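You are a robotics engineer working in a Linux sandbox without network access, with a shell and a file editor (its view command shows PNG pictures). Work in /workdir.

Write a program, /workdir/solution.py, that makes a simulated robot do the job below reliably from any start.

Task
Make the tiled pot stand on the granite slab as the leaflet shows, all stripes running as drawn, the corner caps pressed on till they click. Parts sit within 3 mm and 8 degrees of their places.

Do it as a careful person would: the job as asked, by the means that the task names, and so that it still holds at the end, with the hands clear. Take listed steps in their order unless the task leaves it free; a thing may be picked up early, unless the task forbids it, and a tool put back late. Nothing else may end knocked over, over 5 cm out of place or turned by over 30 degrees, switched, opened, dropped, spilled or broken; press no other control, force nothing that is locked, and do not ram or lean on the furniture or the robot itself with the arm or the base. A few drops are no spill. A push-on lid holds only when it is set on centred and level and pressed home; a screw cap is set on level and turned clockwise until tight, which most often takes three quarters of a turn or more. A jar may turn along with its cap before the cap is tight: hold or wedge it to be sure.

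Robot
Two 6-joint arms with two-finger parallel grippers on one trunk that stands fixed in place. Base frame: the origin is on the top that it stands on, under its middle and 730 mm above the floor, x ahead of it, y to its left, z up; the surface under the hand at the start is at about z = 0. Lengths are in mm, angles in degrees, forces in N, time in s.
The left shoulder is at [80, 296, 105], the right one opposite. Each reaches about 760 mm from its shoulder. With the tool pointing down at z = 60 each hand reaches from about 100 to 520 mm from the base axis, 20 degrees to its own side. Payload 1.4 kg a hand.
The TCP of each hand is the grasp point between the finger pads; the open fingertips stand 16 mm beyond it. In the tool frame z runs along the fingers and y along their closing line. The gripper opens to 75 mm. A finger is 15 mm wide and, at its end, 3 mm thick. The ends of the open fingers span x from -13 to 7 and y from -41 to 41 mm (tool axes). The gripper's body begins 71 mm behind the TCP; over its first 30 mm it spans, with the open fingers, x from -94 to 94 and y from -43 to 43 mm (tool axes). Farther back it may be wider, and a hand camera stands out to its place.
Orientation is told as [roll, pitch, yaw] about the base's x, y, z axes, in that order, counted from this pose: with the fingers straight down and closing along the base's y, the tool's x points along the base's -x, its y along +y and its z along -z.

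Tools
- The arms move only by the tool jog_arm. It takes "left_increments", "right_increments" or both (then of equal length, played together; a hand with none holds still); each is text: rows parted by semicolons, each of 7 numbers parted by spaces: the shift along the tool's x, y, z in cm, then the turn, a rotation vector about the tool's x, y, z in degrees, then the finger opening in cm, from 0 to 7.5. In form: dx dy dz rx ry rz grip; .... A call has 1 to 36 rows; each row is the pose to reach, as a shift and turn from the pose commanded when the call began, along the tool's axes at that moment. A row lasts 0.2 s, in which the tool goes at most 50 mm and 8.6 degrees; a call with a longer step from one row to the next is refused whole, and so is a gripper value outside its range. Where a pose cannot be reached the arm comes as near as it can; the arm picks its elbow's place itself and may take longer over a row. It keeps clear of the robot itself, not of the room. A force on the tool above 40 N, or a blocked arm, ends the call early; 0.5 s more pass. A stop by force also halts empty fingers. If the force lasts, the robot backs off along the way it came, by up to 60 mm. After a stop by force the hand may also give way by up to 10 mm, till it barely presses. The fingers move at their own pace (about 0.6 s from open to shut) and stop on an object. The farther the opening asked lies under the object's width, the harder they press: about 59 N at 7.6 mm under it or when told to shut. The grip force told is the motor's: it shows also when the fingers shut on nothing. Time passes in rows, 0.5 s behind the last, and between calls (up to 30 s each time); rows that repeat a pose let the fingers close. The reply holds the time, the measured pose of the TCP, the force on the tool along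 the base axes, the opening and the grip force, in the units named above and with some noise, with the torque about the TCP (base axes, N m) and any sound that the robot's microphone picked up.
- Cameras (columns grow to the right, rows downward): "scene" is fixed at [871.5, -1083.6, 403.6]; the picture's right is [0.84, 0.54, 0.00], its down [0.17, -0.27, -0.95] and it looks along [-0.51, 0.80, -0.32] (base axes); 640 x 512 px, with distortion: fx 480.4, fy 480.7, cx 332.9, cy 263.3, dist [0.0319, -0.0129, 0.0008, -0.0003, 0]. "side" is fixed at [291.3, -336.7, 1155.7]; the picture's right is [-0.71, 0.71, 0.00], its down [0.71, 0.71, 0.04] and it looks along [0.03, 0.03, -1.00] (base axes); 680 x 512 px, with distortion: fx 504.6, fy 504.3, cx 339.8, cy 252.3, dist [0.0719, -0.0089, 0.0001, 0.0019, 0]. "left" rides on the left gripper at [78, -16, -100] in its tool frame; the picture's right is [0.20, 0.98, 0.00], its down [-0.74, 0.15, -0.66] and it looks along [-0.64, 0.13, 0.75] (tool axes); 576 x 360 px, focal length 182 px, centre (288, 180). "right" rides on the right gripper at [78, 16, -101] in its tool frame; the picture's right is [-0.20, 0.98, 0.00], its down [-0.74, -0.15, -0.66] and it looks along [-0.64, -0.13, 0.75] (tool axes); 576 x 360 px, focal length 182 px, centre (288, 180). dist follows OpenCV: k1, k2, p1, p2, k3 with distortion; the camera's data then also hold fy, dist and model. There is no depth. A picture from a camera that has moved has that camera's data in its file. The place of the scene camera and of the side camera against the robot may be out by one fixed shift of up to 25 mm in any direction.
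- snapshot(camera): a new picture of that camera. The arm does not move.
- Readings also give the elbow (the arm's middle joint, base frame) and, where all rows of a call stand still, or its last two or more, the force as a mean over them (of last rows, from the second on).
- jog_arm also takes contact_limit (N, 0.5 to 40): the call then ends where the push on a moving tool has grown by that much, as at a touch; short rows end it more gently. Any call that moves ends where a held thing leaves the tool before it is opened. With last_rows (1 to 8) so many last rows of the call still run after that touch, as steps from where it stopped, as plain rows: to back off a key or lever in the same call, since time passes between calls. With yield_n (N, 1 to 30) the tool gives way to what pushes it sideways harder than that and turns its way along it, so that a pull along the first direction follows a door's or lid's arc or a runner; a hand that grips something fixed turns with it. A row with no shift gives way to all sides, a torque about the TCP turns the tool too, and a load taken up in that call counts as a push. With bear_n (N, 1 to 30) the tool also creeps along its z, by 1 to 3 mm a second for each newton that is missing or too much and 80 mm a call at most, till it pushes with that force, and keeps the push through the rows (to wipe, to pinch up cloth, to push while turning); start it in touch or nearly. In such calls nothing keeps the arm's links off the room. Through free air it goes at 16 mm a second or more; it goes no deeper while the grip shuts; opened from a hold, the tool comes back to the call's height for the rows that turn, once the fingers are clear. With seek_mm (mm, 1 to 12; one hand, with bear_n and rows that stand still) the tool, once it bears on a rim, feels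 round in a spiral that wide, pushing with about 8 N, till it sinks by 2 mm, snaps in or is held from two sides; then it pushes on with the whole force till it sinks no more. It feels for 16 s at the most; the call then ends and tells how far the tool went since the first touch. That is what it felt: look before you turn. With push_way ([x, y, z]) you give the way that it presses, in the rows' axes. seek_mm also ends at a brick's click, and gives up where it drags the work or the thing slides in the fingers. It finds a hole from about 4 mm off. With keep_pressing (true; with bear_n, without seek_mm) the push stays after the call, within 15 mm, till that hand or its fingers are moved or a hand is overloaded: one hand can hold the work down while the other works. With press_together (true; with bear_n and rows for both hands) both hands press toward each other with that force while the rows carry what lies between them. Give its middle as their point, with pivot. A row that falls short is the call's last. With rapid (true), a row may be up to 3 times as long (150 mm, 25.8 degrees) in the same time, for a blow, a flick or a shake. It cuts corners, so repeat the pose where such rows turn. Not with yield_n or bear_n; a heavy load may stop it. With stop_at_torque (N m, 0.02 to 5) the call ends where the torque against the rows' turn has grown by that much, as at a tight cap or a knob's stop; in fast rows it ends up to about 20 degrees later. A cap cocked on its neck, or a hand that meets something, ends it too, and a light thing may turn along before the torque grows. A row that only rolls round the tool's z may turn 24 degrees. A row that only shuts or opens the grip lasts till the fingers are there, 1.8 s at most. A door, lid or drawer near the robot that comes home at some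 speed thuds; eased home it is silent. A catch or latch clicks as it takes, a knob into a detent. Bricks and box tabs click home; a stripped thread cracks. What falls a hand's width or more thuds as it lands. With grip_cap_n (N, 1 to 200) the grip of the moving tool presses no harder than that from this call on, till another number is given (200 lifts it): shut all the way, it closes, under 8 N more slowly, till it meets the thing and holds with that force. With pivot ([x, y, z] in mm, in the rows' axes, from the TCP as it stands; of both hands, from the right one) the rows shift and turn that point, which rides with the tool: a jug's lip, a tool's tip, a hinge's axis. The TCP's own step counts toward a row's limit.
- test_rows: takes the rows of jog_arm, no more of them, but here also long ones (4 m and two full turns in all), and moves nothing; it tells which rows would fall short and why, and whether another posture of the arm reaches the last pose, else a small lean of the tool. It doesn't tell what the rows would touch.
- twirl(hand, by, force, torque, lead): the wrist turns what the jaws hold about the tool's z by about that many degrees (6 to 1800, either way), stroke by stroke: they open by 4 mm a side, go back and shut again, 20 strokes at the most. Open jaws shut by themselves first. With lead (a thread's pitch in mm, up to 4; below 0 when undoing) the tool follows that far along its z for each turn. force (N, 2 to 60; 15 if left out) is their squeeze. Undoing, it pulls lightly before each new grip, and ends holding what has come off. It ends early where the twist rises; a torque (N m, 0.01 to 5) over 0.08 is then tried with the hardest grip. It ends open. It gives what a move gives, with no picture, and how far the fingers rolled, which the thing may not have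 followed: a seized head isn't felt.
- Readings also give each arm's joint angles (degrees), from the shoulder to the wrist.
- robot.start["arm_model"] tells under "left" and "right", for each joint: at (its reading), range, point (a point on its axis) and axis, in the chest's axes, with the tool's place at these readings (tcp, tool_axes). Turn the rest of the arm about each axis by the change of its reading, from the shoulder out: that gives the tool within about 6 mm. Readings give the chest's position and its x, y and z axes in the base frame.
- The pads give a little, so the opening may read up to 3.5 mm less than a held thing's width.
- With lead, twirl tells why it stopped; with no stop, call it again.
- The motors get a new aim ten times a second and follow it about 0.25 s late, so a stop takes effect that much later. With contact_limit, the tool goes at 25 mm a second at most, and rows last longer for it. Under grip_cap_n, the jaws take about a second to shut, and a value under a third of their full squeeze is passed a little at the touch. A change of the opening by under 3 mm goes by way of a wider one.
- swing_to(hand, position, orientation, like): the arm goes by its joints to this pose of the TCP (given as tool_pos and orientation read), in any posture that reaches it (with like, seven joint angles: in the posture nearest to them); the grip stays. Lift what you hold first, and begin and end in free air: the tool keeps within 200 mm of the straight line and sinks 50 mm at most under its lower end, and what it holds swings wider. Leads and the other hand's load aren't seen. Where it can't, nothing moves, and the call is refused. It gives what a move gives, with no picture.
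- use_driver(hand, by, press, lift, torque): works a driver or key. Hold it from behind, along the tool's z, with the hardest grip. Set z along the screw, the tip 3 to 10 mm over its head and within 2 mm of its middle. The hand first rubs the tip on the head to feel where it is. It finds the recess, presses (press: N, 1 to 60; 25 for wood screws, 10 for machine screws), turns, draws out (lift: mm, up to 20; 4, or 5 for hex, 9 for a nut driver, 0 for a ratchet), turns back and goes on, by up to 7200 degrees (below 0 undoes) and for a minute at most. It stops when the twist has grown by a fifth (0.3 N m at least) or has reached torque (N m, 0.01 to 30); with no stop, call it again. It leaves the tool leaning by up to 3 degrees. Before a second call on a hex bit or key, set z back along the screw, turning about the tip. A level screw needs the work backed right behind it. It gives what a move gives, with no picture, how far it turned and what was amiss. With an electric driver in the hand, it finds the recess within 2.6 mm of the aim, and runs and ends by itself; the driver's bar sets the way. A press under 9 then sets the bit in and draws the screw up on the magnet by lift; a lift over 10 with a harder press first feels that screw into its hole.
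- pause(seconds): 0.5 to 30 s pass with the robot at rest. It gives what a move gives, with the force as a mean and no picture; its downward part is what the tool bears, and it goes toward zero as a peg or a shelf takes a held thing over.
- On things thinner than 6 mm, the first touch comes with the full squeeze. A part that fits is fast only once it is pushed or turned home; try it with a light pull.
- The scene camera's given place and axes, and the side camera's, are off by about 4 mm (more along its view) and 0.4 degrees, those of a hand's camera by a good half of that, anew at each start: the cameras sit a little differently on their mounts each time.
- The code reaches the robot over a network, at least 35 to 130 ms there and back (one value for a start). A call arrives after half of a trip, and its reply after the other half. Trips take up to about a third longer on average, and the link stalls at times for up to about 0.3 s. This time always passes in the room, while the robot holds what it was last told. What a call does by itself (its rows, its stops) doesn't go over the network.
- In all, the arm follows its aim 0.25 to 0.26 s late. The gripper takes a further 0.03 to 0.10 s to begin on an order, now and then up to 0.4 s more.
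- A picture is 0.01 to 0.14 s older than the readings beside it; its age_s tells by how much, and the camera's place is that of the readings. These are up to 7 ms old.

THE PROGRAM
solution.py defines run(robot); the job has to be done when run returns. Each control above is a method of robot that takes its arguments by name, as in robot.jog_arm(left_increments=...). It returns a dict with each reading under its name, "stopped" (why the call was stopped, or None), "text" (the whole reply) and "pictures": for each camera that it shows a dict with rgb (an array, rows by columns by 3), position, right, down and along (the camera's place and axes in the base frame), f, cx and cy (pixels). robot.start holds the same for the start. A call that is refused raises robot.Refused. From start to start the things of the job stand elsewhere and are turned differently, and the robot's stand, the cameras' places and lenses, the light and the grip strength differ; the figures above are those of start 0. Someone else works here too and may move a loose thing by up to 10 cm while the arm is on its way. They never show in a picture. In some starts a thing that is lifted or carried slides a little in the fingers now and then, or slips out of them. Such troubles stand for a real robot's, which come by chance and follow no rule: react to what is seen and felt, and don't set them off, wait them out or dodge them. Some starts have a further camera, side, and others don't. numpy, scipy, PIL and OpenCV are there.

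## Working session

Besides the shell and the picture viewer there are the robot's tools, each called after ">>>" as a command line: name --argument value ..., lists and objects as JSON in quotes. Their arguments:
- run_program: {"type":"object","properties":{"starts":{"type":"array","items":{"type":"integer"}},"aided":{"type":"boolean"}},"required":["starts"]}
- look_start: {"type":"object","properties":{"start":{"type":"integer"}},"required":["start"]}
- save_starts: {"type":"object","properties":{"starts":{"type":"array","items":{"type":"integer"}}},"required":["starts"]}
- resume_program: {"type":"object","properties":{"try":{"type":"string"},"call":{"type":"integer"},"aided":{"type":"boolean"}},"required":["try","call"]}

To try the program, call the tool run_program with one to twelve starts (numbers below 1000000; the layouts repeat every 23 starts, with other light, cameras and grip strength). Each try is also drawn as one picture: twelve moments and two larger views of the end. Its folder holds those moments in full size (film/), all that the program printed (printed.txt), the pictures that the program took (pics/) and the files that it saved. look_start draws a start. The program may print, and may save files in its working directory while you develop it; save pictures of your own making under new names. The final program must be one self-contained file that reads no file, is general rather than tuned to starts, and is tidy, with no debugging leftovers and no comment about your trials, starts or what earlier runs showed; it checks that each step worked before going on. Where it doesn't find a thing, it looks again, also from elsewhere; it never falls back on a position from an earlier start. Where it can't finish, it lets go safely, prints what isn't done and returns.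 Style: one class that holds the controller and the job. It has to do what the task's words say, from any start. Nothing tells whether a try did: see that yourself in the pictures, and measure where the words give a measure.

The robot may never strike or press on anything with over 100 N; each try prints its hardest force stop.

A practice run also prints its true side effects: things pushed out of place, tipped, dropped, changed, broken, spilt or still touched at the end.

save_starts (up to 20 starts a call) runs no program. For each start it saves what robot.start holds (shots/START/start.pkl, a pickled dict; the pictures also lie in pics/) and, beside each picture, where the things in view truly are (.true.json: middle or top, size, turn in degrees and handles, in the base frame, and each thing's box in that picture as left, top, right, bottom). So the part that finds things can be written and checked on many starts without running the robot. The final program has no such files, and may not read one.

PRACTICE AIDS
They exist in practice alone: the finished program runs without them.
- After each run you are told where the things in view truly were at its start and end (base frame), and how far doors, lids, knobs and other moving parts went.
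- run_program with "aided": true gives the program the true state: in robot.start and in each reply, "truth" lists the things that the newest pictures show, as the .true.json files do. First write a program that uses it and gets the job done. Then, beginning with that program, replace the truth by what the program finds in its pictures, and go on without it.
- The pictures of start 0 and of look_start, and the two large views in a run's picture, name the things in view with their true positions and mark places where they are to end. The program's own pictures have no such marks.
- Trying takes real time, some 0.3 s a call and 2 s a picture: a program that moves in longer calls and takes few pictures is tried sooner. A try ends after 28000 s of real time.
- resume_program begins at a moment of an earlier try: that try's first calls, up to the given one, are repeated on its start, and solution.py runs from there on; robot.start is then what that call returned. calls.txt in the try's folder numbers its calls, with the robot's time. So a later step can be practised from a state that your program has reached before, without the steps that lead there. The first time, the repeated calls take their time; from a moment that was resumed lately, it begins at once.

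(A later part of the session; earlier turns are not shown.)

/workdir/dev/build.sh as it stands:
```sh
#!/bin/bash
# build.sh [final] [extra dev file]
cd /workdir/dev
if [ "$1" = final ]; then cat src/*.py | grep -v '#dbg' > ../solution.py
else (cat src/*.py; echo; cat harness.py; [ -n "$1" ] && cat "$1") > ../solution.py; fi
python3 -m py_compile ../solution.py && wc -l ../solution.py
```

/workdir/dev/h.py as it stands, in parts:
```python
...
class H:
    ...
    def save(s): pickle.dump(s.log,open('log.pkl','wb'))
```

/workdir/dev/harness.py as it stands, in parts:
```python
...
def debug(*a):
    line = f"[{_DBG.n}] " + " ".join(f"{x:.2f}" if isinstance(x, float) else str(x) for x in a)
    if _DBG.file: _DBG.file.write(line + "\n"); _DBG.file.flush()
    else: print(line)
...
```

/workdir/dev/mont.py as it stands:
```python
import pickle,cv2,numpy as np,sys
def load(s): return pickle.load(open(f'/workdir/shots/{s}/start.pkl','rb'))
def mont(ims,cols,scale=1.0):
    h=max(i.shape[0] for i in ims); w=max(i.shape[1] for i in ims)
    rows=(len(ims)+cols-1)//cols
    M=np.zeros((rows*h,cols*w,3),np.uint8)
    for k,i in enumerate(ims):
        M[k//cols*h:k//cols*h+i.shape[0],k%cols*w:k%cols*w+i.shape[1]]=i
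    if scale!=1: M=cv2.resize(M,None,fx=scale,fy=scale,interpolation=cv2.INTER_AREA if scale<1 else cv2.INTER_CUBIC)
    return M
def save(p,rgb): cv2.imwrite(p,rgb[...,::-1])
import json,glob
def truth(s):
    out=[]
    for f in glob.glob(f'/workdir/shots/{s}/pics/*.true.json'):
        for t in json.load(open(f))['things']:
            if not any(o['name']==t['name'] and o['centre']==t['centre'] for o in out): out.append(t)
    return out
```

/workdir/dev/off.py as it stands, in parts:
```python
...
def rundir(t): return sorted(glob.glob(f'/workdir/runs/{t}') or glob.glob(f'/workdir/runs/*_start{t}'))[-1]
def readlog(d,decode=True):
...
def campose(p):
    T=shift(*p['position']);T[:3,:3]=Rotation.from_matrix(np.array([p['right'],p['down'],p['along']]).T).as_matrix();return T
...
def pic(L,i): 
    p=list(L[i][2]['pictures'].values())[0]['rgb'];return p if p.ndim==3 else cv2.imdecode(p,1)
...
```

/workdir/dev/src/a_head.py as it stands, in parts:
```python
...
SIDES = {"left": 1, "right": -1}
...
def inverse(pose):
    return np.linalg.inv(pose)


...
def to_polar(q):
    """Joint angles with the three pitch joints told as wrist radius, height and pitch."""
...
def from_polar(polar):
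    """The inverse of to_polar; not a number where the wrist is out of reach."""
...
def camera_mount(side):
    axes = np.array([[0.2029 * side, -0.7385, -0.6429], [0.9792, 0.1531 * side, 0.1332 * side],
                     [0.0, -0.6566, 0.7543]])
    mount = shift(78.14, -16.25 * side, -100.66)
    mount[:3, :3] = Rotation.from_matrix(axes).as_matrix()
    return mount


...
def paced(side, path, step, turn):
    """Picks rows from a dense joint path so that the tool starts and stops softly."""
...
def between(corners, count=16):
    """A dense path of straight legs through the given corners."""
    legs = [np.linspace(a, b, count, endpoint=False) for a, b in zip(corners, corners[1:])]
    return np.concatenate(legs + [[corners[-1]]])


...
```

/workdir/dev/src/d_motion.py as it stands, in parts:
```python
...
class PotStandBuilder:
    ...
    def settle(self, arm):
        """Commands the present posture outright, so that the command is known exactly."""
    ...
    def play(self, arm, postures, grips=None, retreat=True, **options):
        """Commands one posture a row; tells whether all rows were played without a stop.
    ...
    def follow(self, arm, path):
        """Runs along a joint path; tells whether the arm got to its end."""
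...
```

```bash
cd /workdir/dev; cat > t54.py <<'E'
from off import *
R=pickle.load(open('zerr.pkl','rb'))
import collections
G=collections.defaultdict(list)
for s,i,side,q,k,P,sp,Pc in R: G[s,i,side].append((q,P[2,3],k))
rows=sorted((v[0][0][2],key,v[0][0],[round(x[1],1) for x in v],v[0][2]) for key,v in G.items())
for r in rows:
    if r[0]<60 or max(np.abs(r[3]))>4: print(r[1],r[2].round(0),[float(x) for x in r[3]],r[4])
z=np.array([np.mean(r[3]) for r in rows if r[0]>=60]);print(len(z),z.mean(),z.std())
E
python3 t54.py
```

```text
(57, 384, 1) [ 2. 78. 19. 24. 98. 92.] [-0.1] grey
(57, 376, 1) [  7.  74.  20.  31.  81. -99.] [-0.6] grey
(57, 413, 1) [   8.   76.   21.   21.   75. -100.] [-0.5] grey
(46, 249, -1) [ -2.  65.  22.  69.  89. -97.] [7.8] strip
(49, 147, -1) [-16.  65.  22.  61.  90.   6.] [1.8] strip
(57, 392, 1) [   5.   75.   22.   25.   74. -102.] [-0.9] grey
(57, 406, 1) [   8.   74.   24.   20.   75. -100.] [-0.6] grey
(57, 379, 1) [-1. 76. 25. 19. 94. 91.] [-0.4] grey
(46, 245, -1) [ -2.  62.  25.  68.  90. -97.] [21.6] strip
(46, 255, -1) [ -2.  63.  25.  68.  90. -98.] [26.3] strip
(57, 399, 1) [   5.   73.   25.   19.   74. -101.] [-0.5] grey
(62, 167, -1) [-23.  62.  26.  61.  94.   7.] [0.6] strip
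(52, 208, -1) [ -1.  59.  28.  79.  75. -56.] [0.2] strip
(46, 239, -1) [ -2.  60.  28.  66.  90. -97.] [19.6] strip
(49, 73, -1) [-14.  56.  34.  76.  90.   8.] [1.2] strip
(57, 394, 1) [   1.   74.   34.   13.   71. -102.] [0.5] grey
(46, 135, -1) [ -2.  58.  34.  82.  81. 105.] [-0.1] strip
(46, 231, -1) [-6. 69. 35. 14. 95. 90.] [-4.0] strip
(62, 199, -1) [-10.  56.  36.  66.  69. -40.] [-0.3] strip
(46, 171, -1) [-37.  54.  36.  74.  93.  -1.] [-0.5] strip
(47, 462, 1) [-22.  63.  38.  31.  76.  73.] [-1.8] cream
(47, 469, 1) [-16.  54.  38.  73.  93.  10.] [2.9, 7.9] cream
(47, 425, 1) [-11.  55.  39.  53.  99.  13.] [17.0] cream
(46, 154, -1) [-14.  54.  39.  65.  80. -33.] [-1.1] strip
(47, 336, 1) [15. 55. 39. 51. 89. -4.] [-0.9] grey
(47, 327, 1) [15. 54. 40. 50. 89. -4.] [-2.9, -1.1] cream
(47, 505, 1) [-6. 53. 40. 53. 77. 96.] [-0.7] cream
(47, 318, 1) [15. 54. 40. 50. 90. -4.] [-3.1, -1.3] cream
(57, 387, 1) [   9.   67.   41.   14.   78. -100.] [-0.4] grey
(52, 236, -1) [ -7.  53.  42.  82. 104. -95.] [-0.3] strip
(47, 290, 1) [ 12.  52.  42.  68. 107.  47.] [-0.9, -1.1, -1.4] cream
(57, 303, 1) [-35.  51.  43.  65. 101.  26.] [0.4] centre
(57, 371, 1) [ 11.  63.  43.  20.  84. -96.] [-1.0] grey
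(62, 169, -1) [-23.  59.  44.  48.  94.   8.] [0.1] strip
(56, 318, 1) [  4.  51.  44.  81. 109.  60.] [0.7, 0.6] cream
(62, 173, -1) [-23.  58.  44.  47.  94.   8.] [-0.2] strip
(62, 171, -1) [-23.  59.  44.  47.  94.   8.] [0.2] strip
(56, 123, -1) [68. 50. 44. 71. 90.  3.] [-6.8] grey
(67, 127, 1) [ 34.  50.  45.  74.  82. -48.] [-3.5] strip
(46, 258, -1) [-11.  56.  45.  42.  83.  75.] [-2.4] strip
(49, 75, -1) [-14.  56.  45.  66.  89.   8.] [0.5] strip
(52, 214, -1) [ -1.  56.  45.  66.  74. -56.] [0.8] strip
(51, 127, -1) [ 13.  48.  45.  83.  89. 109.] [-0.2] cream
(56, 125, -1) [  72.   48.   45.   85.   90. -108.] [-0.3] grey
(52, 210, -1) [ -1.  56.  46.  65.  74. -56.] [0.7] strip
(49, 117, -1) [-16.  51.  46.  49.  89.   5.] [-1.5] strip
(46, 137, -1) [ -3.  58.  46.  72.  81. 105.] [0.1] strip
(52, 212, -1) [ -1.  56.  46.  65.  74. -55.] [0.9] strip
(49, 79, -1) [-14.  55.  46.  65.  89.   8.] [0.5] strip
(49, 77, -1) [-14.  55.  46.  65.  89.   8.] [0.3] strip
(56, 114, -1) [68. 49. 47. 70. 90.  2.] [-7.9] grey
(46, 141, -1) [ -2.  56.  47.  71.  81. 105.] [0.5] strip
(47, 471, 1) [-16.  53.  47.  64.  94.  10.] [0.1] cream
(65, 274, 1) [ 48.  51.  47.  39. 115. -70.] [10.1] strip
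(65, 379, 1) [-49.  53.  47.  39.  68. -26.] [4.4] grey
(52, 145, -1) [-5. 50. 48. 50. 89. -7.] [-0.8] strip
(57, 408, 1) [ 10.  67.  48.   5.  77. -99.] [0.9] grey
(47, 196, 1) [ 65.  50.  49.  77. 102. -94.] [1.0] strip
(46, 173, -1) [-36.  53.  49.  63.  92.  -2.] [-0.3] strip
(46, 242, -1) [-12.  51.  49.  43.  82.  74.] [-2.2] strip
(52, 349, -1) [ 72.  49.  49.  51. 103.  17.] [-0.9] grey
(56, 183, -1) [  67.   52.   50.   72.  102. -109.] [0.5] cream
(47, 473, 1) [-16.  53.  50.  62.  94.  10.] [0.1] cream
(56, 116, -1) [68. 50. 50. 67. 90.  3.] [-5.7] grey
(62, 201, -1) [ -9.  55.  50.  53.  68. -40.] [-0.9] strip
(46, 156, -1) [-14.  53.  50.  56.  80. -33.] [-1.1] strip
(47, 412, 1) [ 14.  57.  50.  23.  86. -96.] [-1.7] cream
(47, 320, 1) [15. 55. 51. 40. 90. -4.] [-1.0] grey
(47, 338, 1) [15. 55. 51. 41. 89. -4.] [-0.5] grey
(47, 329, 1) [15. 55. 51. 41. 90. -4.] [-0.8] grey
(65, 359, 1) [-48.  49.  51.  38.  69. -26.] [3.6] grey
(47, 340, 1) [15. 54. 51. 40. 90. -4.] [-0.7] grey
(47, 331, 1) [15. 55. 51. 40. 89. -4.] [-0.8] grey
(47, 294, 1) [ 12.  53.  51.  60. 108.  48.] [-0.3, -0.8, -0.7] cream
(52, 193, -1) [  8.  48.  51.  72.  85. -44.] [0.1, -0.3] strip
(47, 322, 1) [15. 54. 51. 40. 89. -4.] [-1.1] grey
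(55, 389, -1) [ 34.  47.  51.  60. 100.  21.] [0.1] cream
(56, 196, -1) [ 67.  46.  51.  80.  90. -19.] [-0.2] grey
(47, 333, 1) [15. 54. 51. 40. 89. -4.] [-0.6] grey
(47, 324, 1) [15. 54. 52. 40. 89. -4.] [-1.1] grey
(66, 146, 1) [ 29.  47.  52.  66.  72. -50.] [-2.8] strip
(47, 292, 1) [ 12.  52.  52.  59. 108.  48.] [-1.0, -0.9, -1.0] cream
(52, 240, -1) [ -7.  54.  52.  72. 104. -95.] [-0.1] strip
(52, 195, -1) [  9.  52.  52.  66.  84. -43.] [0.0] strip
(47, 296, 1) [ 12.  52.  52.  58. 108.  47.] [-0.4, -0.5, -0.5] cream
(52, 242, -1) [ -6.  54.  53.  72. 104. -95.] [-0.2] strip
(52, 420, -1) [ 33.  46.  53.  59.  87. -16.] [-0.9] cream
(52, 72, -1) [ 19.  47.  53.  49.  80. -23.] [-1.6] cream
(49, 149, -1) [-16.  49.  53.  47.  91.   7.] [-29.9] strip
(56, 205, -1) [ 67.  46.  53.  78.  90. -18.] [-0.2] grey
(65, 357, 1) [-42.  47.  53.  44.  76. -21.] [3.2] grey
(57, 401, 1) [ 10.  64.  53.   2.  77. -99.] [0.6] grey
(56, 322, 1) [  4.  51.  54.  71. 110.  61.] [-0.4, -0.4] cream
(52, 238, -1) [ -7.  53.  54.  71. 104. -95.] [0.1] strip
(57, 352, 1) [  9.  47.  54.  48.  83. -15.] [-0.5, 0.3] cream
(56, 320, 1) [  4.  51.  54.  71. 110.  61.] [-0.2, -0.2] cream
(57, 307, 1) [-35.  51.  54.  54. 102.  25.] [0.2] centre
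(46, 252, -1) [-13.  50.  55.  39.  82.  74.] [-2.5] strip
(62, 133, -1) [-17.  45.  55.  81.  89. 103.] [-0.8] strip
(49, 121, -1) [-16.  53.  55.  39.  90.   5.] [-1.7] strip
(67, 131, 1) [ 34.  49.  55.  65.  82. -48.] [-0.6] strip
(57, 305, 1) [-34.  50.  55.  54. 102.  25.] [0.1] centre
(47, 385, 1) [-8. 46. 56. 45. 97.  9.] [-1.7] cream
(49, 119, -1) [-17.  52.  56.  39.  89.   5.] [-1.6] strip
(47, 390, 1) [-9. 46. 56. 44. 98. 10.] [-0.7, -1.2] cream
(56, 198, -1) [ 67.  47.  56.  76.  90. -18.] [0.1] grey
(65, 245, 1) [ 61.  45.  56.  54.  77. -27.] [-14.9] strip
(47, 299, 1) [ 14.  45.  57.  56. 115.  48.] [0.2, -0.2, -0.7] cream
(62, 154, -1) [  2.  49.  57.  66.  82. -40.] [-0.3] strip
(52, 151, -1) [-5. 52. 57. 40. 89. -7.] [-0.6] strip
(67, 133, 1) [ 34.  49.  57.  64.  81. -49.] [-0.1] strip
(67, 129, 1) [ 34.  49.  57.  63.  82. -48.] [-0.4] strip
(52, 147, -1) [-5. 51. 57. 40. 88. -8.] [-0.7] strip
(52, 149, -1) [-5. 51. 58. 40. 89. -8.] [-0.1] strip
(62, 97, -1) [-28.  43.  58.  68.  91.   8.] [-0.2] strip
(62, 152, -1) [  2.  49.  58.  65.  81. -39.] [-1.9] strip
(47, 198, 1) [ 66.  50.  58.  67. 102. -95.] [1.4] strip
(47, 200, 1) [ 65.  50.  58.  67. 102. -95.] [1.6] strip
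(66, 383, 1) [-27.  42.  58.  71.  98.  48.] [-1.1] cream
(65, 251, 1) [ 61.  41.  59.  52.  77. -27.] [-1.7] strip
(47, 215, 1) [83. 41. 59. 67. 99. 41.] [2.0] strip
(52, 353, -1) [ 72.  49.  60.  41. 103.  18.] [-1.1] grey
(52, 351, -1) [ 72.  49.  60.  41. 103.  18.] [-0.7] grey
(55, 224, -1) [  8.  33.  75.  67.  81. -61.] [-4.2, 1.2] grey
(46, 236, -1) [-10.  30. 102. -15.  91.  89.] [-4.2] strip
(65, 152, 1) [ 52.  -6. 122.  57.  87.   1.] [-4.9] strip
104 -0.4809294871794872 1.3269607695470245
```

```bash
cd /workdir/dev; cat > t55.py <<'E'
from off import *
import off; off.debug=lambda *a:0
for s,calls in ((46,(239,242,245,249,252,255)),(47,(425,469)),(49,(145,147,149,153)),(51,(131,133,137,141)),(65,(245,274)),(56,(114,116,123)),(57,(384,376))):
    d=rundir(f'012_start{s}');L=readlog(d,False)
    for i in calls:
        n,k,r=L[i];a=k['camera'];side=SIDES[a];p=r['pictures'][a]
        T=campose(p)@inverse(camera_mount(side))
        r0=L[i-1][2];k0=L[i-1][1]
        r1=L[i+1][2]
        print(s,i,'jog end',r0.get(a+'_tool_pos'),'snap',T[:3,3].round(1),'age',p.get('age_s'),'clock',r0.get('clock'),r.get('clock'),'F',r0.get(a+'_ft_force'),'rows',len(k0.get(a+'_increments','').split(';')))
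print(r.keys(),p.keys());print(r['text'])
E
python3 t55.py
```

```text
46 239 jog end [658.7, -363.6, 85.5] snap [ 659.4 -363.4   86.1] age 0.046 clock 611.8 None F [0.1, 0.3, 1.3] rows 7
46 242 jog end [668.3, -366.7, 91.6] snap [ 669.3 -366.6   91.8] age 0.046 clock 625.8 None F [-4.2, 1.2, -1.3] rows 4
46 245 jog end [659.6, -364.9, 80.5] snap [ 660.1 -364.6   83.6] age 0.02 clock 639.7 None F [-3.9, -1.1, -1.4] rows 5
46 249 jog end [660.8, -366.3, 70.7] snap [ 660.9 -366.1   70.9] age 0.015 clock 661.4 None F [-3.8, 0.1, 0.3] rows 32
46 252 jog end [662.6, -368.7, 79.2] snap [ 663.6 -368.7   79.9] age 0.032 clock 675.1 None F [-4.8, 1.9, -0.3] rows 5
46 255 jog end [660.0, -367.4, 79.2] snap [ 660.7 -367.4   81.5] age 0.039 clock 689.2 None F [-3.0, 0.1, 0.1] rows 5
47 425 jog end [628.2, 431.3, 79.6] snap [627.  431.   76.8] age 0.045 clock 875.5 None F [-5.8, -1.9, -2.2] rows 20
47 469 jog end [543.2, 439.5, 73.1] snap [541.9 438.6  71.2] age 0.019 clock 1031.8 None F [-5.0, -0.8, -0.2] rows 24
49 145 jog end [599.5, -439.3, 75.7] snap [ 599.2 -439.5   75.8] age 0.103 clock 343.6 None F [-2.8, 0.3, -0.8] rows 18
49 147 jog end [629.2, -456.9, 59.5] snap [ 629.3 -457.4   59.3] age 0.11 clock 346.3 None F [2.8, -0.2, -0.1] rows 4
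49 149 jog end [598.3, -445.2, 59.4] snap [ 598.7 -445.7   61.3] age 0.111 clock 349.0 None F [5.4, -1.3, 0.7] rows 3
49 153 jog end [599.3, -444.1, 76.4] snap [ 599.5 -444.3   76. ] age 0.104 clock 358.8 None F [-2.1, 1.1, 0.1] rows 10
51 131 jog end [629.5, -375.7, 64.2] snap [ 629.3 -376.6   64.1] age 0.083 clock 291.5 None F [3.8, -0.4, 1.7] rows 16
51 133 jog end [679.7, -413.1, 76.6] snap [ 679.1 -413.9   75. ] age 0.101 clock 295.1 None F [0.0, -0.5, -0.5] rows 4
51 137 jog end [683.2, -420.0, 86.1] snap [ 682.8 -421.2   88. ] age 0.097 clock 307.4 None F [-4.1, 0.7, -1.0] rows 16
51 141 jog end [647.5, -413.0, 77.5] snap [ 646.4 -413.6   75.4] age 0.107 clock 315.8 None F [-0.9, 0.4, 0.1] rows 9
65 245 jog end [297.8, -166.6, 73.7] snap [ 297.4 -166.    69.9] age 0.053 clock 541.6 None F [2.2, -3.3, 1.4] rows 3
65 274 jog end [548.4, -76.7, 134.1] snap [548.4 -77.1 133.3] age 0.023 clock 604.4 None F [-3.6, 3.4, -1.1] rows 25
56 114 jog end [242.0, 151.3, 73.3] snap [241.7 150.4  73.4] age 0.038 clock 270.3 None F [-1.5, -4.3, -2.1] rows 9
56 116 jog end [239.7, 150.9, 50.7] snap [239.8 149.9  50.8] age 0.03 clock 273.4 None F [1.4, 2.1, 0.0] rows 12
56 123 jog end [238.2, 155.9, 69.0] snap [237.7 155.1  69.2] age 0.032 clock 285.4 None F [-1.3, -3.8, -1.5] rows 7
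57 384 jog end [799.2, 257.7, 65.9] snap [798.9 257.2  65.9] age 0.033 clock 861.6 None F [-0.4, 0.1, 0.4] rows 5
57 376 jog end [782.1, 223.8, 77.2] snap [781.8 222.6  77.7] age 0.04 clock 838.9 None F [-3.3, 0.0, 0.1] rows 6
dict_keys(['stopped', 'text', 'taken', 'pictures']) dict_keys(['position', 'right', 'down', 'along', 'f', 'cx', 'cy', 'age_s', 'rgb'])
taken
```

```bash
cd /workdir/dev; cat > x_swing.py <<'E'
def main(job):
    arm=job.arms[1];job.settle(arm)
    A=np.array([-2,58,30,66,90,-97.]);B=np.array([-12,49,51,43,82,0.]);C=np.array([-16,49,53,47,91,7.]);D=np.array([-16,63,24,61,90,6.]);E=np.array([0,25,85,70,90,0.])
    def series(tag):
        debug(tag)
        for k in range(9): job.robot.snapshot(camera='right')
    def go(q,tail=0):
        path=from_polar(between(to_polar(np.array([arm.command,q]))))
        rows=paced(arm.side,path,36,7.5)
        job.play(arm,rows)
    for tag,q in (('B',B),('A',A),('E',E),('C',C),('D',D),('C',C),('E',E)):
        go(q);series(tag)
E
./build.sh x_swing.py
```

```text
1970 ../solution.py
```

>>> run_program --starts '[46]'

```text
start 46: the program ran to its end; ended at 26 s after 71 calls; force stops 0; side effects: none; picture: runs/013_start46/film.png
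truly, at the start (base frame, mm): granite slab middle [354.0, -350.0, 12.0], turned -101.0 degrees; brown centre tile middle [222.0, -155.0, 6.0], turned 66.0 degrees; grey striped tile middle [328.0, 144.0, 6.0], turned -51.0 degrees; grey striped tile middle [168.0, -54.0, 6.0], turned 28.0 degrees; grey striped tile middle [53.0, -115.0, 6.0], turned -52.0 degrees; grey striped tile middle [128.0, -209.0, 6.0], turned -47.0 degrees; cream striped tile middle [410.0, -74.0, 6.0], turned -94.0 degrees; cream striped tile middle [225.0, 132.0, 6.0], turned 179.0 degrees; cream striped tile middle [349.0, 23.0, 6.0], turned 69.0 degrees; cream striped tile middle [247.0, -13.0, 6.0], turned -60.0 degrees; walnut edge strip middle [583.0, -421.0, 6.0], turned 21.0 degrees; walnut edge strip middle [588.0, -256.0, 6.0], turned -107.0 degrees; walnut edge strip middle [464.0, -598.0, 6.0], turned 145.0 degrees; walnut edge strip middle [781.0, -356.0, 6.0], turned -84.0 degrees; brass corner cap middle [573.0, -140.0, 6.0], turned -124.0 degrees; brass corner cap middle [473.0, -176.0, 6.0], turned -168.0 degrees
truly, at the end (base frame, mm): granite slab middle [354.0, -350.0, 12.0], turned -101.0 degrees; brown centre tile middle [222.0, -155.0, 6.0], turned 66.0 degrees; grey striped tile middle [328.0, 144.0, 6.0], turned -51.0 degrees; grey striped tile middle [168.0, -54.0, 6.0], turned 28.0 degrees; grey striped tile middle [53.0, -115.0, 6.0], turned -52.0 degrees; grey striped tile middle [128.0, -209.0, 6.0], turned -47.0 degrees; cream striped tile middle [410.0, -74.0, 6.0], turned -94.0 degrees; cream striped tile middle [225.0, 132.0, 6.0], turned 179.0 degrees; cream striped tile middle [349.0, 23.0, 6.0], turned 69.0 degrees; cream striped tile middle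 [247.0, -13.0, 6.0], turned -60.0 degrees; walnut edge strip middle [583.0, -421.0, 6.0], turned 21.0 degrees; walnut edge strip middle [588.0, -256.0, 6.0], turned -107.0 degrees; walnut edge strip middle [464.0, -598.0, 6.0], turned 145.0 degrees; walnut edge strip middle [781.0, -356.0, 6.0], turned -84.0 degrees; brass corner cap middle [573.0, -140.0, 6.0], turned -124.0 degrees; brass corner cap middle [473.0, -176.0, 6.0], turned -168.0 degrees
```

```bash
cd /workdir/dev; cat > t56.py <<'E'
from off import *
d=rundir('013_start46');L=readlog(d)
i=0
while i<len(L):
    n,k,r=L[i]
    if n=='jog_arm' and i+1<len(L) and L[i+1][0]=='snapshot':
        print('jog',r['clock'],r['right_tool_pos'],len(k['right_increments'].split(';')))
        last=cv2.cvtColor(pic(L,i+9),cv2.COLOR_RGB2GRAY)
        pts=cv2.goodFeaturesToTrack(last[:150],60,0.02,8)
        for m in range(i+1,i+10):
            p=L[m][2]['pictures']['right'];T=campose(p)@inverse(camera_mount(-1))
            g=cv2.cvtColor(p['rgb'],cv2.COLOR_RGB2GRAY)
            q,st,_=cv2.calcOpticalFlowPyrLK(last,g,pts,None,winSize=(31,31),maxLevel=4)
            print('   ',T[:3,3].round(1),p['age_s'],'flow',np.median((q-pts)[st[:,0]>0][:,0],axis=0).round(1))
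    i+=1
E
python3 t56.py; cat /workdir/runs/013_start46/calls.txt | head -24
```

```text
jog 3.5 [626.7, -393.8, 82.1] 10
    [ 627.9 -393.9   82.5] 0.045 flow [-0.3  0.3]
    [ 627.8 -394.1   82. ] 0.031 flow [-0.1  0. ]
    [ 627.8 -394.1   82. ] 0.031 flow [-0.1  0.1]
    [ 627.8 -394.1   82.2] 0.031 flow [-0.1  0.1]
    [ 627.8 -394.1   82.2] 0.017 flow [-0.1  0.1]
    [ 627.8 -394.1   82.2] 0.037 flow [-0.1  0. ]
    [ 627.8 -394.1   82.2] 0.037 flow [-0.  0.]
    [ 627.8 -394.1   82.2] 0.037 flow [-0.  0.]
    [ 627.8 -394.1   82.2] 0.024 flow [0. 0.]
jog 8.5 [657.0, -366.1, 103.6] 17
    [ 657.4 -365.7  103.1] 0.039 flow [0.1 0.1]
    [ 657.5 -365.7  103.1] 0.015 flow [0.1 0.1]
    [ 657.5 -365.7  103.1] 0.035 flow [0.2 0.2]
    [ 657.5 -365.7  103.1] 0.035 flow [0. 0.]
    [ 657.5 -365.7  103.1] 0.045 flow [0.1 0.1]
    [ 657.5 -365.7  103. ] 0.031 flow [0.  0.1]
    [ 657.5 -365.6  103. ] 0.041 flow [0. 0.]
    [ 657.5 -365.6  103. ] 0.028 flow [0.1 0.1]
    [ 657.5 -365.6  103. ] 0.038 flow [0. 0.]
jog 13.6 [401.4, -300.8, 73.4] 16
    [ 401.4 -300.    73.4] 0.026 flow [-0.  -0.1]
    [ 401.2 -300.    73.4] 0.026 flow [-0.  -0.1]
    [ 401.2 -300.    73.3] 0.026 flow [-0.  -0.1]
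    [ 401.2 -300.1   73.3] 0.046 flow [-0.  -0.1]
    [ 401.2 -300.1   73.3] 0.032 flow [ 0. -0.]
    [ 401.2 -300.    73.3] 0.029 flow [-0.  -0.1]
    [ 401.2 -300.    73.3] 0.029 flow [ 0. -0.]
    [ 401.1 -300.    73.3] 0.039 flow [-0. -0.]
    [ 401.1 -300.    73.3] 0.015 flow [0. 0.]
jog 17.2 [594.3, -445.6, 61.6] 10
    [ 595.2 -445.7   62.8] 0.032 flow [0.  0.7]
    [ 595.3 -445.9   63.1] 0.042 flow [-0.3  0.1]
    [ 595.3 -445.9   63.2] 0.018 flow [-0.1  0.1]
    [ 595.3 -445.9   63.2] 0.018 flow [-0.1  0.1]
    [ 595.3 -445.9   63.2] 0.015 flow [-0.2  0. ]
    [ 595.3 -445.9   63.2] 0.025 flow [-0.1  0.1]
    [ 595.3 -445.9   63.2] 0.035 flow [-0.1  0. ]
    [ 595.3 -445.9   63.2] 0.045 flow [-0.2 -0. ]
    [ 595.3 -445.9   63.2] 0.041 flow [0. 0.]
jog 19.4 [629.1, -455.7, 81.1] 3
    [ 629.1 -455.3   83.4] 0.016 flow [ 4.  15.8]
    [ 630.1 -455.8   87.5] 0.046 flow [ 4.  14.1]
    [ 630.7 -456.1   88. ] 0.036 flow [ 4.3 15.7]
    [ 628.6 -455.5   81.6] 0.046 flow [ 4.8 19. ]
    [ 627.2 -455.1   78.6] 0.032 flow [ 5.5 20.3]
    [ 627.1 -454.9   79.2] 0.029 flow [ 3.3 15.1]
    [ 627.2 -455.    79.5] 0.015 flow [2.  9.9]
    [ 627.2 -455.    79.4] 0.045 flow [1.1 5.9]
    [ 627.2 -455.    79.3] 0.042 flow [0. 0.]
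jog 21.7 [594.6, -446.5, 48.6] 3
    [ 593.7 -445.9   44.7] 0.037 flow [ -6.3 -37. ]
    [ 594.1 -446.1   45.1] 0.013 flow [ -3.7 -32.9]
    [ 594.9 -446.7   45.4] 0.043 flow [ -1.7 -30.9]
    [ 595.1 -446.7   45.4] 0.02 flow [ -5. -30.]
    [ 595.2 -446.8   45.6] 0.026 flow [ -3.2 -22.7]
    [ 595.3 -446.9   45.5] 0.036 flow [ -3.7 -18. ]
    [ 595.3 -446.9   45.5] 0.046 flow [ -2.6 -13.1]
    [ 595.2 -446.3   45.7] 0.033 flow [-1.2 -8.6]
    [ 595.2 -446.3   45.6] 0.042 flow [0. 0.]
jog 25.4 [402.2, -301.3, 72.1] 10
    [ 402.7 -301.3   72.2] 0.036 flow [ 0. -0.]
    [ 402.6 -301.3   72.4] 0.046 flow [0. 0.]
    [ 402.5 -301.2   72.4] 0.032 flow [0. 0.]
    [ 402.5 -301.2   72.5] 0.042 flow [ 0. -0.]
    [ 402.5 -301.2   72.5] 0.039 flow [0. 0.]
    [ 402.5 -301.2   72.5] 0.025 flow [0. 0.]
    [ 402.5 -301.2   72.5] 0.045 flow [0.  0.1]
    [ 402.4 -301.2   72.5] 0.045 flow [ 0. -0.]
    [ 402.4 -301.2   72.5] 0.045 flow [0. 0.]
1 0.9 s swing_to
2 3.5 s jog_arm
3 3.6 s snapshot
4 3.7 s snapshot
5 3.8 s snapshot
6 3.9 s snapshot
7 4.0 s snapshot
8 4.2 s snapshot
9 4.3 s snapshot
10 4.4 s snapshot
11 4.5 s snapshot
12 8.5 s jog_arm
13 8.7 s snapshot
14 8.8 s snapshot
15 8.9 s snapshot
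16 9.0 s snapshot
17 9.2 s snapshot
18 9.3 s snapshot
19 9.4 s snapshot
20 9.5 s snapshot
21 9.6 s snapshot
22 13.6 s jog_arm
23 13.7 s snapshot
24 13.8 s snapshot
```

```bash
cd /workdir/dev; cat > t57.py <<'E'
from off import *
d=rundir('013_start46');L=readlog(d)
J=[i for i,l in enumerate(L) if l[0]=='jog_arm']
for i in J: print(i,L[i][2]['text'][:700] if i in J[4:6] else '')
print(L[J[4]][1],L[J[5]][1])
ims=[]
for m in (J[3]+9,J[4]+1,J[4]+5,J[4]+7,J[4]+9,J[5]+1,J[5]+4,J[5]+7,J[5]+9):
    im=pic(L,m).copy();cv2.putText(im,str(m),(2,14),0,.5,(0,255,0));ims.append(im)
save('a.png',mont(ims,3))
E
python3 t57.py
```

```text
2 
12 
22 
32 
42 clock: 19.4
left_tool_pos: [384.3, 221.3, 138.9]
left_orientation: [-0.3, 1.5, 0.0]
left_ft_force: [0.3, -0.6, 0.2]
left_moment: [-0.01, 0.0, -0.01]
left_gripper_width: 75.1
left_grasp_force: 0.1
left_joint angles: [11.8, 25.3, 0.0, 70.7, 85.5, 89.4, 11.8]
left_elbow: [191.4, 274.1, 342.3]
right_tool_pos: [629.1, -455.7, 81.1]
right_orientation: [3.8, -33.5, -23.3]
right_ft_force: [-3.6, 1.3, -2.0]
right_moment: [-0.01, -0.01, -0.01]
right_gripper_width: 74.8
right_grasp_force: 0.1
right_joint angles: [-15.6, 61.4, 0.0, 25.3, 59.6, 90.5, 6.4]
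right_elbow: [305.2, -368.0, 230.6]
right joints allow a turn about the tool's z of: [110.0, -120.0]
chest position: [0.0, -0.0, 104.8]
chest axes: [[1
52 clock: 21.7
left_tool_pos: [384.3, 221.3, 138.9]
left_orientation: [-0.3, 1.5, 0.0]
left_ft_force: [0.3, -0.1, 0.6]
left_moment: [-0.04, 0.01, 0.02]
left_gripper_width: 75.1
left_grasp_force: 0.0
left_joint angles: [11.8, 25.3, 0.0, 70.6, 85.5, 89.4, 11.8]
left_elbow: [191.4, 274.1, 342.3]
right_tool_pos: [594.6, -446.5, 48.6]
right_orientation: [3.2, -29.1, -23.4]
right_ft_force: [4.0, -1.9, 0.3]
right_moment: [0.02, 0.05, 0.04]
right_gripper_width: 74.8
right_grasp_force: 0.0
right_joint angles: [-15.7, 50.2, 0.0, 52.3, 48.2, 90.6, 6.8]
right_elbow: [275.3, -359.8, 274.0]
right joints allow a turn about the tool's z of: [110.0, -130.0]
chest position: [0.0, -0.0, 104.8]
chest axes: [[1.0, 
62 
{'right_increments': '-0.7243 0.1403 0.0867 -0.2568 -0.2014 -0.2272 7.5000;-2.4144 0.4674 0.2870 -0.8528 -0.6755 -0.7610 7.5000;-3.1364 0.6073 0.3715 -1.1068 -0.8804 -0.9912 7.5000'} {'right_increments': '0.7228 -0.1256 -0.0982 0.2540 0.2048 0.2303 7.5000;2.4150 -0.4193 -0.3305 0.8500 0.6789 0.7640 7.5000;3.1402 -0.5452 -0.4309 1.1068 0.8804 0.9912 7.5000'}
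```

View /workdir/dev/a.png

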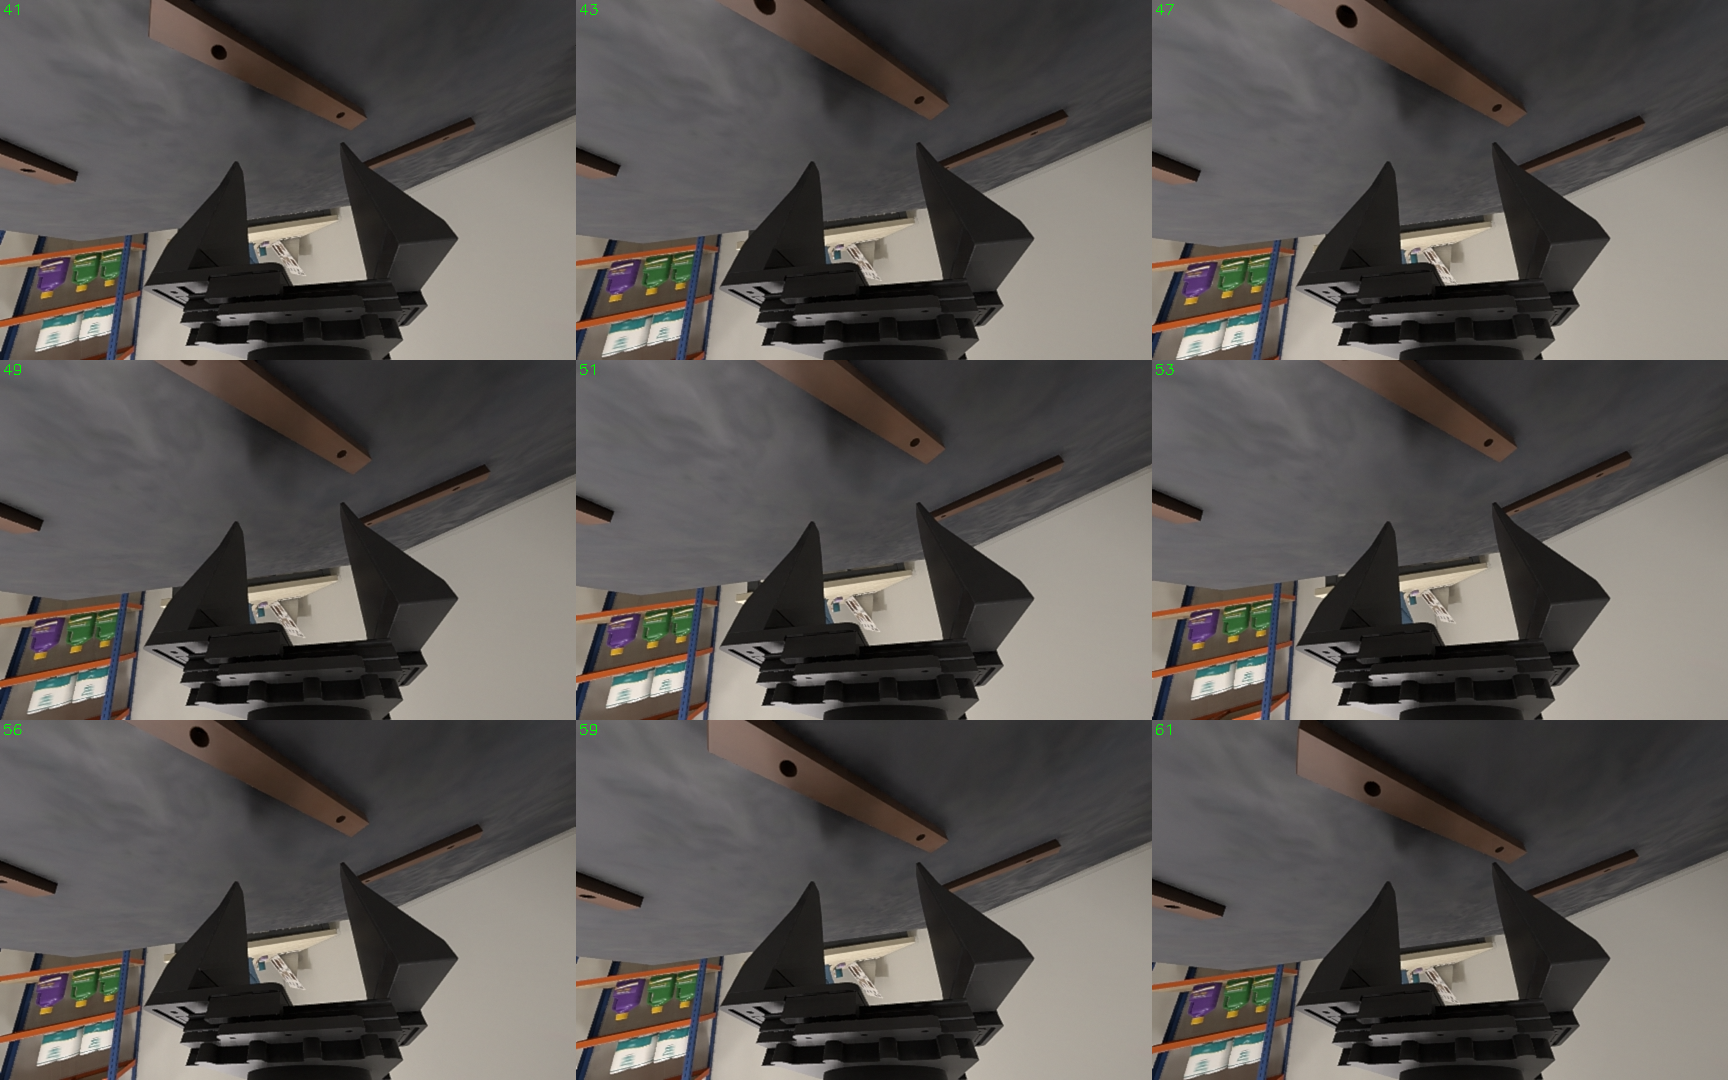

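```bash
cd /workdir/dev; cat > x_swing.py <<'E'
def main(job):
    arm=job.arms[1];job.settle(arm)
    C=np.array([-16,49,53,47,91,7.]);D=np.array([-16,63,24,61,90,6.]);E=np.array([-10,25,85,60,90,0.]);F=np.array([-10,36,68,66,90,0.]);G=np.array([0,25,85,60,90,0.])
    def series(tag):
        debug(tag)
        for k in range(3): job.robot.snapshot(camera='right')
        for t in (0.5,1.0,1.0):
            job.robot.pause(seconds=t);job.robot.snapshot(camera='right')
    def go(q,n):
        s=np.ones(n);s[[1,-2]]=.7;s[[0,-1]]=.3
        f=np.cumsum(s)/s.sum()
        job.play(arm,arm.command+f[:,None]*(q-arm.command));series(f'{q} {n}')
    job.follow(arm,from_polar(between(to_polar(np.array([arm.command,C])))))
    for n in (3,4,5,6,8): go(D,n);go(C,n)
    job.follow(arm,from_polar(between(to_polar(np.array([arm.command,E])))))
    for n in (3,4): go(F,n);go(E,n)
    go(G,3);go(E,3)
E
./build.sh x_swing.py
```

```text
1975 ../solution.py
```

>>> run_program --starts '[46,51]'

```text
start 46: the program ran to its end; ended at 110 s after 163 calls; force stops 0; side effects: none; picture: runs/014_start46/film.png
truly, at the start (base frame, mm): granite slab middle [354.0, -350.0, 12.0], turned -101.0 degrees; brown centre tile middle [222.0, -155.0, 6.0], turned 66.0 degrees; grey striped tile middle [328.0, 144.0, 6.0], turned -51.0 degrees; grey striped tile middle [168.0, -54.0, 6.0], turned 28.0 degrees; grey striped tile middle [53.0, -115.0, 6.0], turned -52.0 degrees; grey striped tile middle [128.0, -209.0, 6.0], turned -47.0 degrees; cream striped tile middle [410.0, -74.0, 6.0], turned -94.0 degrees; cream striped tile middle [225.0, 132.0, 6.0], turned 179.0 degrees; cream striped tile middle [349.0, 23.0, 6.0], turned 69.0 degrees; cream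 striped tile middle [247.0, -13.0, 6.0], turned -60.0 degrees; walnut edge strip middle [583.0, -421.0, 6.0], turned 21.0 degrees; walnut edge strip middle [588.0, -256.0, 6.0], turned -107.0 degrees; walnut edge strip middle [464.0, -598.0, 6.0], turned 145.0 degrees; walnut edge strip middle [781.0, -356.0, 6.0], turned -84.0 degrees; brass corner cap middle [573.0, -140.0, 6.0], turned -124.0 degrees; brass corner cap middle [473.0, -176.0, 6.0], turned -168.0 degrees
truly, at the end (base frame, mm): granite slab middle [354.0, -350.0, 12.0], turned -101.0 degrees; brown centre tile middle [222.0, -155.0, 6.0], turned 66.0 degrees; grey striped tile middle [328.0, 144.0, 6.0], turned -51.0 degrees; grey striped tile middle [168.0, -54.0, 6.0], turned 28.0 degrees; grey striped tile middle [53.0, -115.0, 6.0], turned -52.0 degrees; grey striped tile middle [128.0, -209.0, 6.0], turned -47.0 degrees; cream striped tile middle [410.0, -74.0, 6.0], turned -94.0 degrees; cream striped tile middle [225.0, 132.0, 6.0], turned 179.0 degrees; cream striped tile middle [349.0, 23.0, 6.0], turned 69.0 degrees; cream striped tile middle [247.0, -13.0, 6.0], turned -60.0 degrees; walnut edge strip middle [583.0, -421.0, 6.0], turned 21.0 degrees; walnut edge strip middle [588.0, -256.0, 6.0], turned -107.0 degrees; walnut edge strip middle [464.0, -598.0, 6.0], turned 145.0 degrees; walnut edge strip middle [781.0, -356.0, 6.0], turned -84.0 degrees; brass corner cap middle [573.0, -140.0, 6.0], turned -124.0 degrees; brass corner cap middle [473.0, -176.0, 6.0], turned -168.0 degrees

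start 51: the program ran to its end; ended at 104 s after 163 calls; force stops 0; side effects: none; picture: runs/014_start51/film.png
truly, at the start (base frame, mm): granite slab middle [400.0, -145.0, 12.0], turned -45.0 degrees; brown centre tile middle [-4.0, -127.0, 6.0], turned -20.0 degrees; grey striped tile middle [223.0, 225.0, 6.0], turned -157.0 degrees; grey striped tile middle [84.0, -95.0, 6.0], turned -143.0 degrees; grey striped tile middle [155.0, -17.0, 6.0], turned 138.0 degrees; grey striped tile middle [174.0, -117.0, 6.0], turned -89.0 degrees; cream striped tile middle [324.0, 150.0, 6.0], turned -88.0 degrees; cream striped tile middle [231.0, -287.0, 6.0], turned 48.0 degrees; cream striped tile middle [576.0, -108.0, 6.0], turned -58.0 degrees; cream striped tile middle [285.0, 34.0, 6.0], turned -30.0 degrees; walnut edge strip middle [487.0, -427.0, 6.0], turned -146.0 degrees; walnut edge strip middle [580.0, -253.0, 6.0], turned 70.0 degrees; walnut edge strip middle [599.0, -580.0, 6.0], turned -88.0 degrees; walnut edge strip middle [798.0, -321.0, 6.0], turned 178.0 degrees; brass corner cap middle [493.0, -322.0, 6.0], turned 97.0 degrees; brass corner cap middle [268.0, -233.0, 6.0], turned 116.0 degrees
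truly, at the end (base frame, mm): granite slab middle [400.0, -145.0, 12.0], turned -45.0 degrees; brown centre tile middle [-4.0, -127.0, 6.0], turned -20.0 degrees; grey striped tile middle [223.0, 225.0, 6.0], turned -157.0 degrees; grey striped tile middle [84.0, -95.0, 6.0], turned -143.0 degrees; grey striped tile middle [155.0, -17.0, 6.0], turned 138.0 degrees; grey striped tile middle [174.0, -117.0, 6.0], turned -89.0 degrees; cream striped tile middle [324.0, 150.0, 6.0], turned -88.0 degrees; cream striped tile middle [231.0, -287.0, 6.0], turned 48.0 degrees; cream striped tile middle [576.0, -108.0, 6.0], turned -58.0 degrees; cream striped tile middle [285.0, 34.0, 6.0], turned -30.0 degrees; walnut edge strip middle [487.0, -427.0, 6.0], turned -146.0 degrees; walnut edge strip middle [580.0, -253.0, 6.0], turned 70.0 degrees; walnut edge strip middle [599.0, -580.0, 6.0], turned -88.0 degrees; walnut edge strip middle [798.0, -321.0, 6.0], turned 178.0 degrees; brass corner cap middle [493.0, -322.0, 6.0], turned 97.0 degrees; brass corner cap middle [268.0, -233.0, 6.0], turned 116.0 degrees
```

```bash
cd /workdir/dev; cat > t58.py <<'E'
from off import *
for t in sys.argv[1:]:
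  d=rundir(t);L=readlog(d);tags=[l.strip() for l in open(d+'/debug.txt')]
  print(t)
  for i,(n,k,r) in enumerate(L):
    if n=='jog_arm' and i+1<len(L) and L[i+1][0]=='snapshot':
        S=[i+1,i+2,i+3,i+5,i+7,i+9]
        last=cv2.cvtColor(pic(L,S[-1]),cv2.COLOR_RGB2GRAY)
        pts=cv2.goodFeaturesToTrack(last[:150],60,0.02,8);out=[];zs=[]
        for m in S:
            p=L[m][2]['pictures']['right'];T=campose(p)@inverse(camera_mount(-1))
            g=cv2.cvtColor(p['rgb'],cv2.COLOR_RGB2GRAY)
            q,st,_=cv2.calcOpticalFlowPyrLK(last,g,pts,None,winSize=(31,31),maxLevel=4)
            out.append(np.median((q-pts)[st[:,0]>0][:,0],axis=0)[1]);zs.append(T[2,3])
        print([x for x in tags if x.startswith(f'[{i}]')][-1],'flow',np.round(out,1),'z',np.round(zs,1),'dt',round(r['clock']-max(x[2].get('clock',0) for x in L[:i]),1))
E
python3 t58.py 014_start46 014_start51
```

```text
014_start46
[3] [-16.  63.  24.  61.  90.   6.] 3 flow [13.9 16.1 19.9  0.2  0.2  0. ] z [84.6 82.5 77.2 75.1 75.3 75.3] dt 1.2
[13] [-16.  49.  53.  47.  91.   7.] 3 flow [-37.5 -32.5 -33.2   0.1   0.    0. ] z [49.  49.2 49.  46.9 46.9 46.9] dt 1.4
[23] [-16.  63.  24.  61.  90.   6.] 4 flow [32.3 35.  33.7  0.  -0.   0. ] z [84.1 87.4 84.2 83.5 83.5 83.4] dt 1.5
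[33] [-16.  49.  53.  47.  91.   7.] 4 flow [-41.6 -37.1 -38.2  -0.1  -0.1   0. ] z [49.  50.4 50.1 47.9 47.9 48. ] dt 1.5
[43] [-16.  63.  24.  61.  90.   6.] 5 flow [32.4 29.6 23.7  0.1 -0.1  0. ] z [80.7 79.6 80.3 83.  83.  83. ] dt 1.7
[53] [-16.  49.  53.  47.  91.   7.] 5 flow [-34.2 -31.7 -31.2  -0.1  -0.1   0. ] z [53.2 53.7 53.4 51.  51.  51. ] dt 1.7
[63] [-16.  63.  24.  61.  90.   6.] 6 flow [16.4 16.9 14.1  0.4  0.1  0. ] z [79.3 75.3 74.3 71.5 71.7 71.7] dt 1.9
[73] [-16.  49.  53.  47.  91.   7.] 6 flow [-32.2 -29.7 -24.   -0.4  -0.1   0. ] z [54.5 54.7 54.3 51.8 51.8 51.8] dt 1.9
[83] [-16.  63.  24.  61.  90.   6.] 8 flow [32.8 32.6 28.9  0.   0.1  0. ] z [84.3 82.  81.3 84.1 84.1 84. ] dt 2.3
[93] [-16.  49.  53.  47.  91.   7.] 8 flow [-28.7 -25.7 -17.1  -0.1  -0.    0. ] z [51.  50.9 50.7 48.2 48.2 48.3] dt 2.3
[104] [-10.  36.  68.  66.  90.   0.] 3 flow [0.3 0.3 0.3 0.2 0.1 0. ] z [76.3 76.4 76.4 76.4 76.4 76.5] dt 1.2
[114] [-10.  25.  85.  60.  90.   0.] 3 flow [-0.3 -0.3 -0.3 -0.2 -0.1  0. ] z [69.3 69.3 69.2 69.2 69.2 69.2] dt 1.4
[124] [-10.  36.  68.  66.  90.   0.] 4 flow [0.3 0.3 0.3 0.1 0.1 0. ] z [76.4 76.3 76.3 76.3 76.3 76.4] dt 1.5
[134] [-10.  25.  85.  60.  90.   0.] 4 flow [-0.5 -0.2 -0.2 -0.1 -0.   0. ] z [66.5 66.3 66.5 66.4 66.4 66.4] dt 1.4
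[144] [ 0. 25. 85. 60. 90.  0.] 3 flow [-0.2 -0.2 -0.2 -0.1 -0.1  0. ] z [67.7 67.8 67.8 67.8 67.8 67.8] dt 1.3
[154] [-10.  25.  85.  60.  90.   0.] 3 flow [-0.1 -0.  -0.  -0.  -0.   0. ] z [68.  68.  68.  68.  68.  68.1] dt 1.3
014_start51
[3] [-16.  63.  24.  61.  90.   6.] 3 flow [26.6 31.4 32.9  0.2  0.1  0. ] z [80.3 78.1 76.4 79.5 79.6 79.6] dt 1.3
[13] [-16.  49.  53.  47.  91.   7.] 3 flow [-28.2 -34.8 -32.9   0.    0.    0. ] z [50.7 51.8 51.9 49.3 49.3 49.3] dt 1.3
[23] [-16.  63.  24.  61.  90.   6.] 4 flow [28.8 31.3 31.7  0.5  0.1  0. ] z [84.3 87.6 86.9 82.2 82.2 82.2] dt 1.4
[33] [-16.  49.  53.  47.  91.   7.] 4 flow [-39.7 -36.5 -44.3   0.2   0.1   0. ] z [45.  45.9 45.9 43.5 43.6 43.7] dt 1.4
[43] [-16.  63.  24.  61.  90.   6.] 5 flow [23.1 23.5 22.5  0.1  0.   0. ] z [68.7 66.  65.9 77.1 77.1 77.2] dt 1.9
[53] [-16.  49.  53.  47.  91.   7.] 5 flow [-27.6 -27.5 -24.6  -0.3  -0.1   0. ] z [56.1 56.1 55.  52.4 52.4 52.3] dt 1.7
[63] [-16.  63.  24.  61.  90.   6.] 6 flow [28.9 30.8 30.9  0.2  0.2  0. ] z [76.  74.1 72.7 75.9 75.9 76. ] dt 2.0
[73] [-16.  49.  53.  47.  91.   7.] 6 flow [-34.2 -31.6 -26.9  -0.3  -0.2   0. ] z [61.6 60.  58.5 56.1 56.  55.9] dt 2.1
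[83] [-16.  63.  24.  61.  90.   6.] 8 flow [21.5 18.9 16.   0.3  0.2  0. ] z [71.6 71.8 72.1 74.6 74.7 74.8] dt 2.3
[93] [-16.  49.  53.  47.  91.   7.] 8 flow [-13.2 -10.4  -7.3  -0.   -0.    0. ] z [51.8 51.7 51.7 51.6 51.6 51.6] dt 2.2
[104] [-10.  36.  68.  66.  90.   0.] 3 flow [1.2 0.6 0.2 0.1 0.  0. ] z [74.9 75.  75.1 75.2 75.2 75.2] dt 1.2
[114] [-10.  25.  85.  60.  90.   0.] 3 flow [-2.3 -2.1 -2.3 -0.2 -0.1  0. ] z [71.4 71.4 71.4 70.3 70.4 70.3] dt 1.3
[124] [-10.  36.  68.  66.  90.   0.] 4 flow [0.3 0.3 0.3 0.3 0.1 0. ] z [75.2 75.2 75.2 75.3 75.2 75.2] dt 1.4
[134] [-10.  25.  85.  60.  90.   0.] 4 flow [-0.3 -0.3 -0.3 -0.2 -0.1  0. ] z [67.9 67.8 67.8 67.8 67.8 67.8] dt 1.4
[144] [ 0. 25. 85. 60. 90.  0.] 3 flow [0.2 0.2 0.2 0.1 0.1 0. ] z [67.8 67.9 67.9 68.  68.  68.1] dt 1.2
[154] [-10.  25.  85.  60.  90.   0.] 3 flow [0.8 0.7 0.7 0.5 0.3 0. ] z [68.3 68.3 68.3 68.4 68.4 68.5] dt 1.2
```

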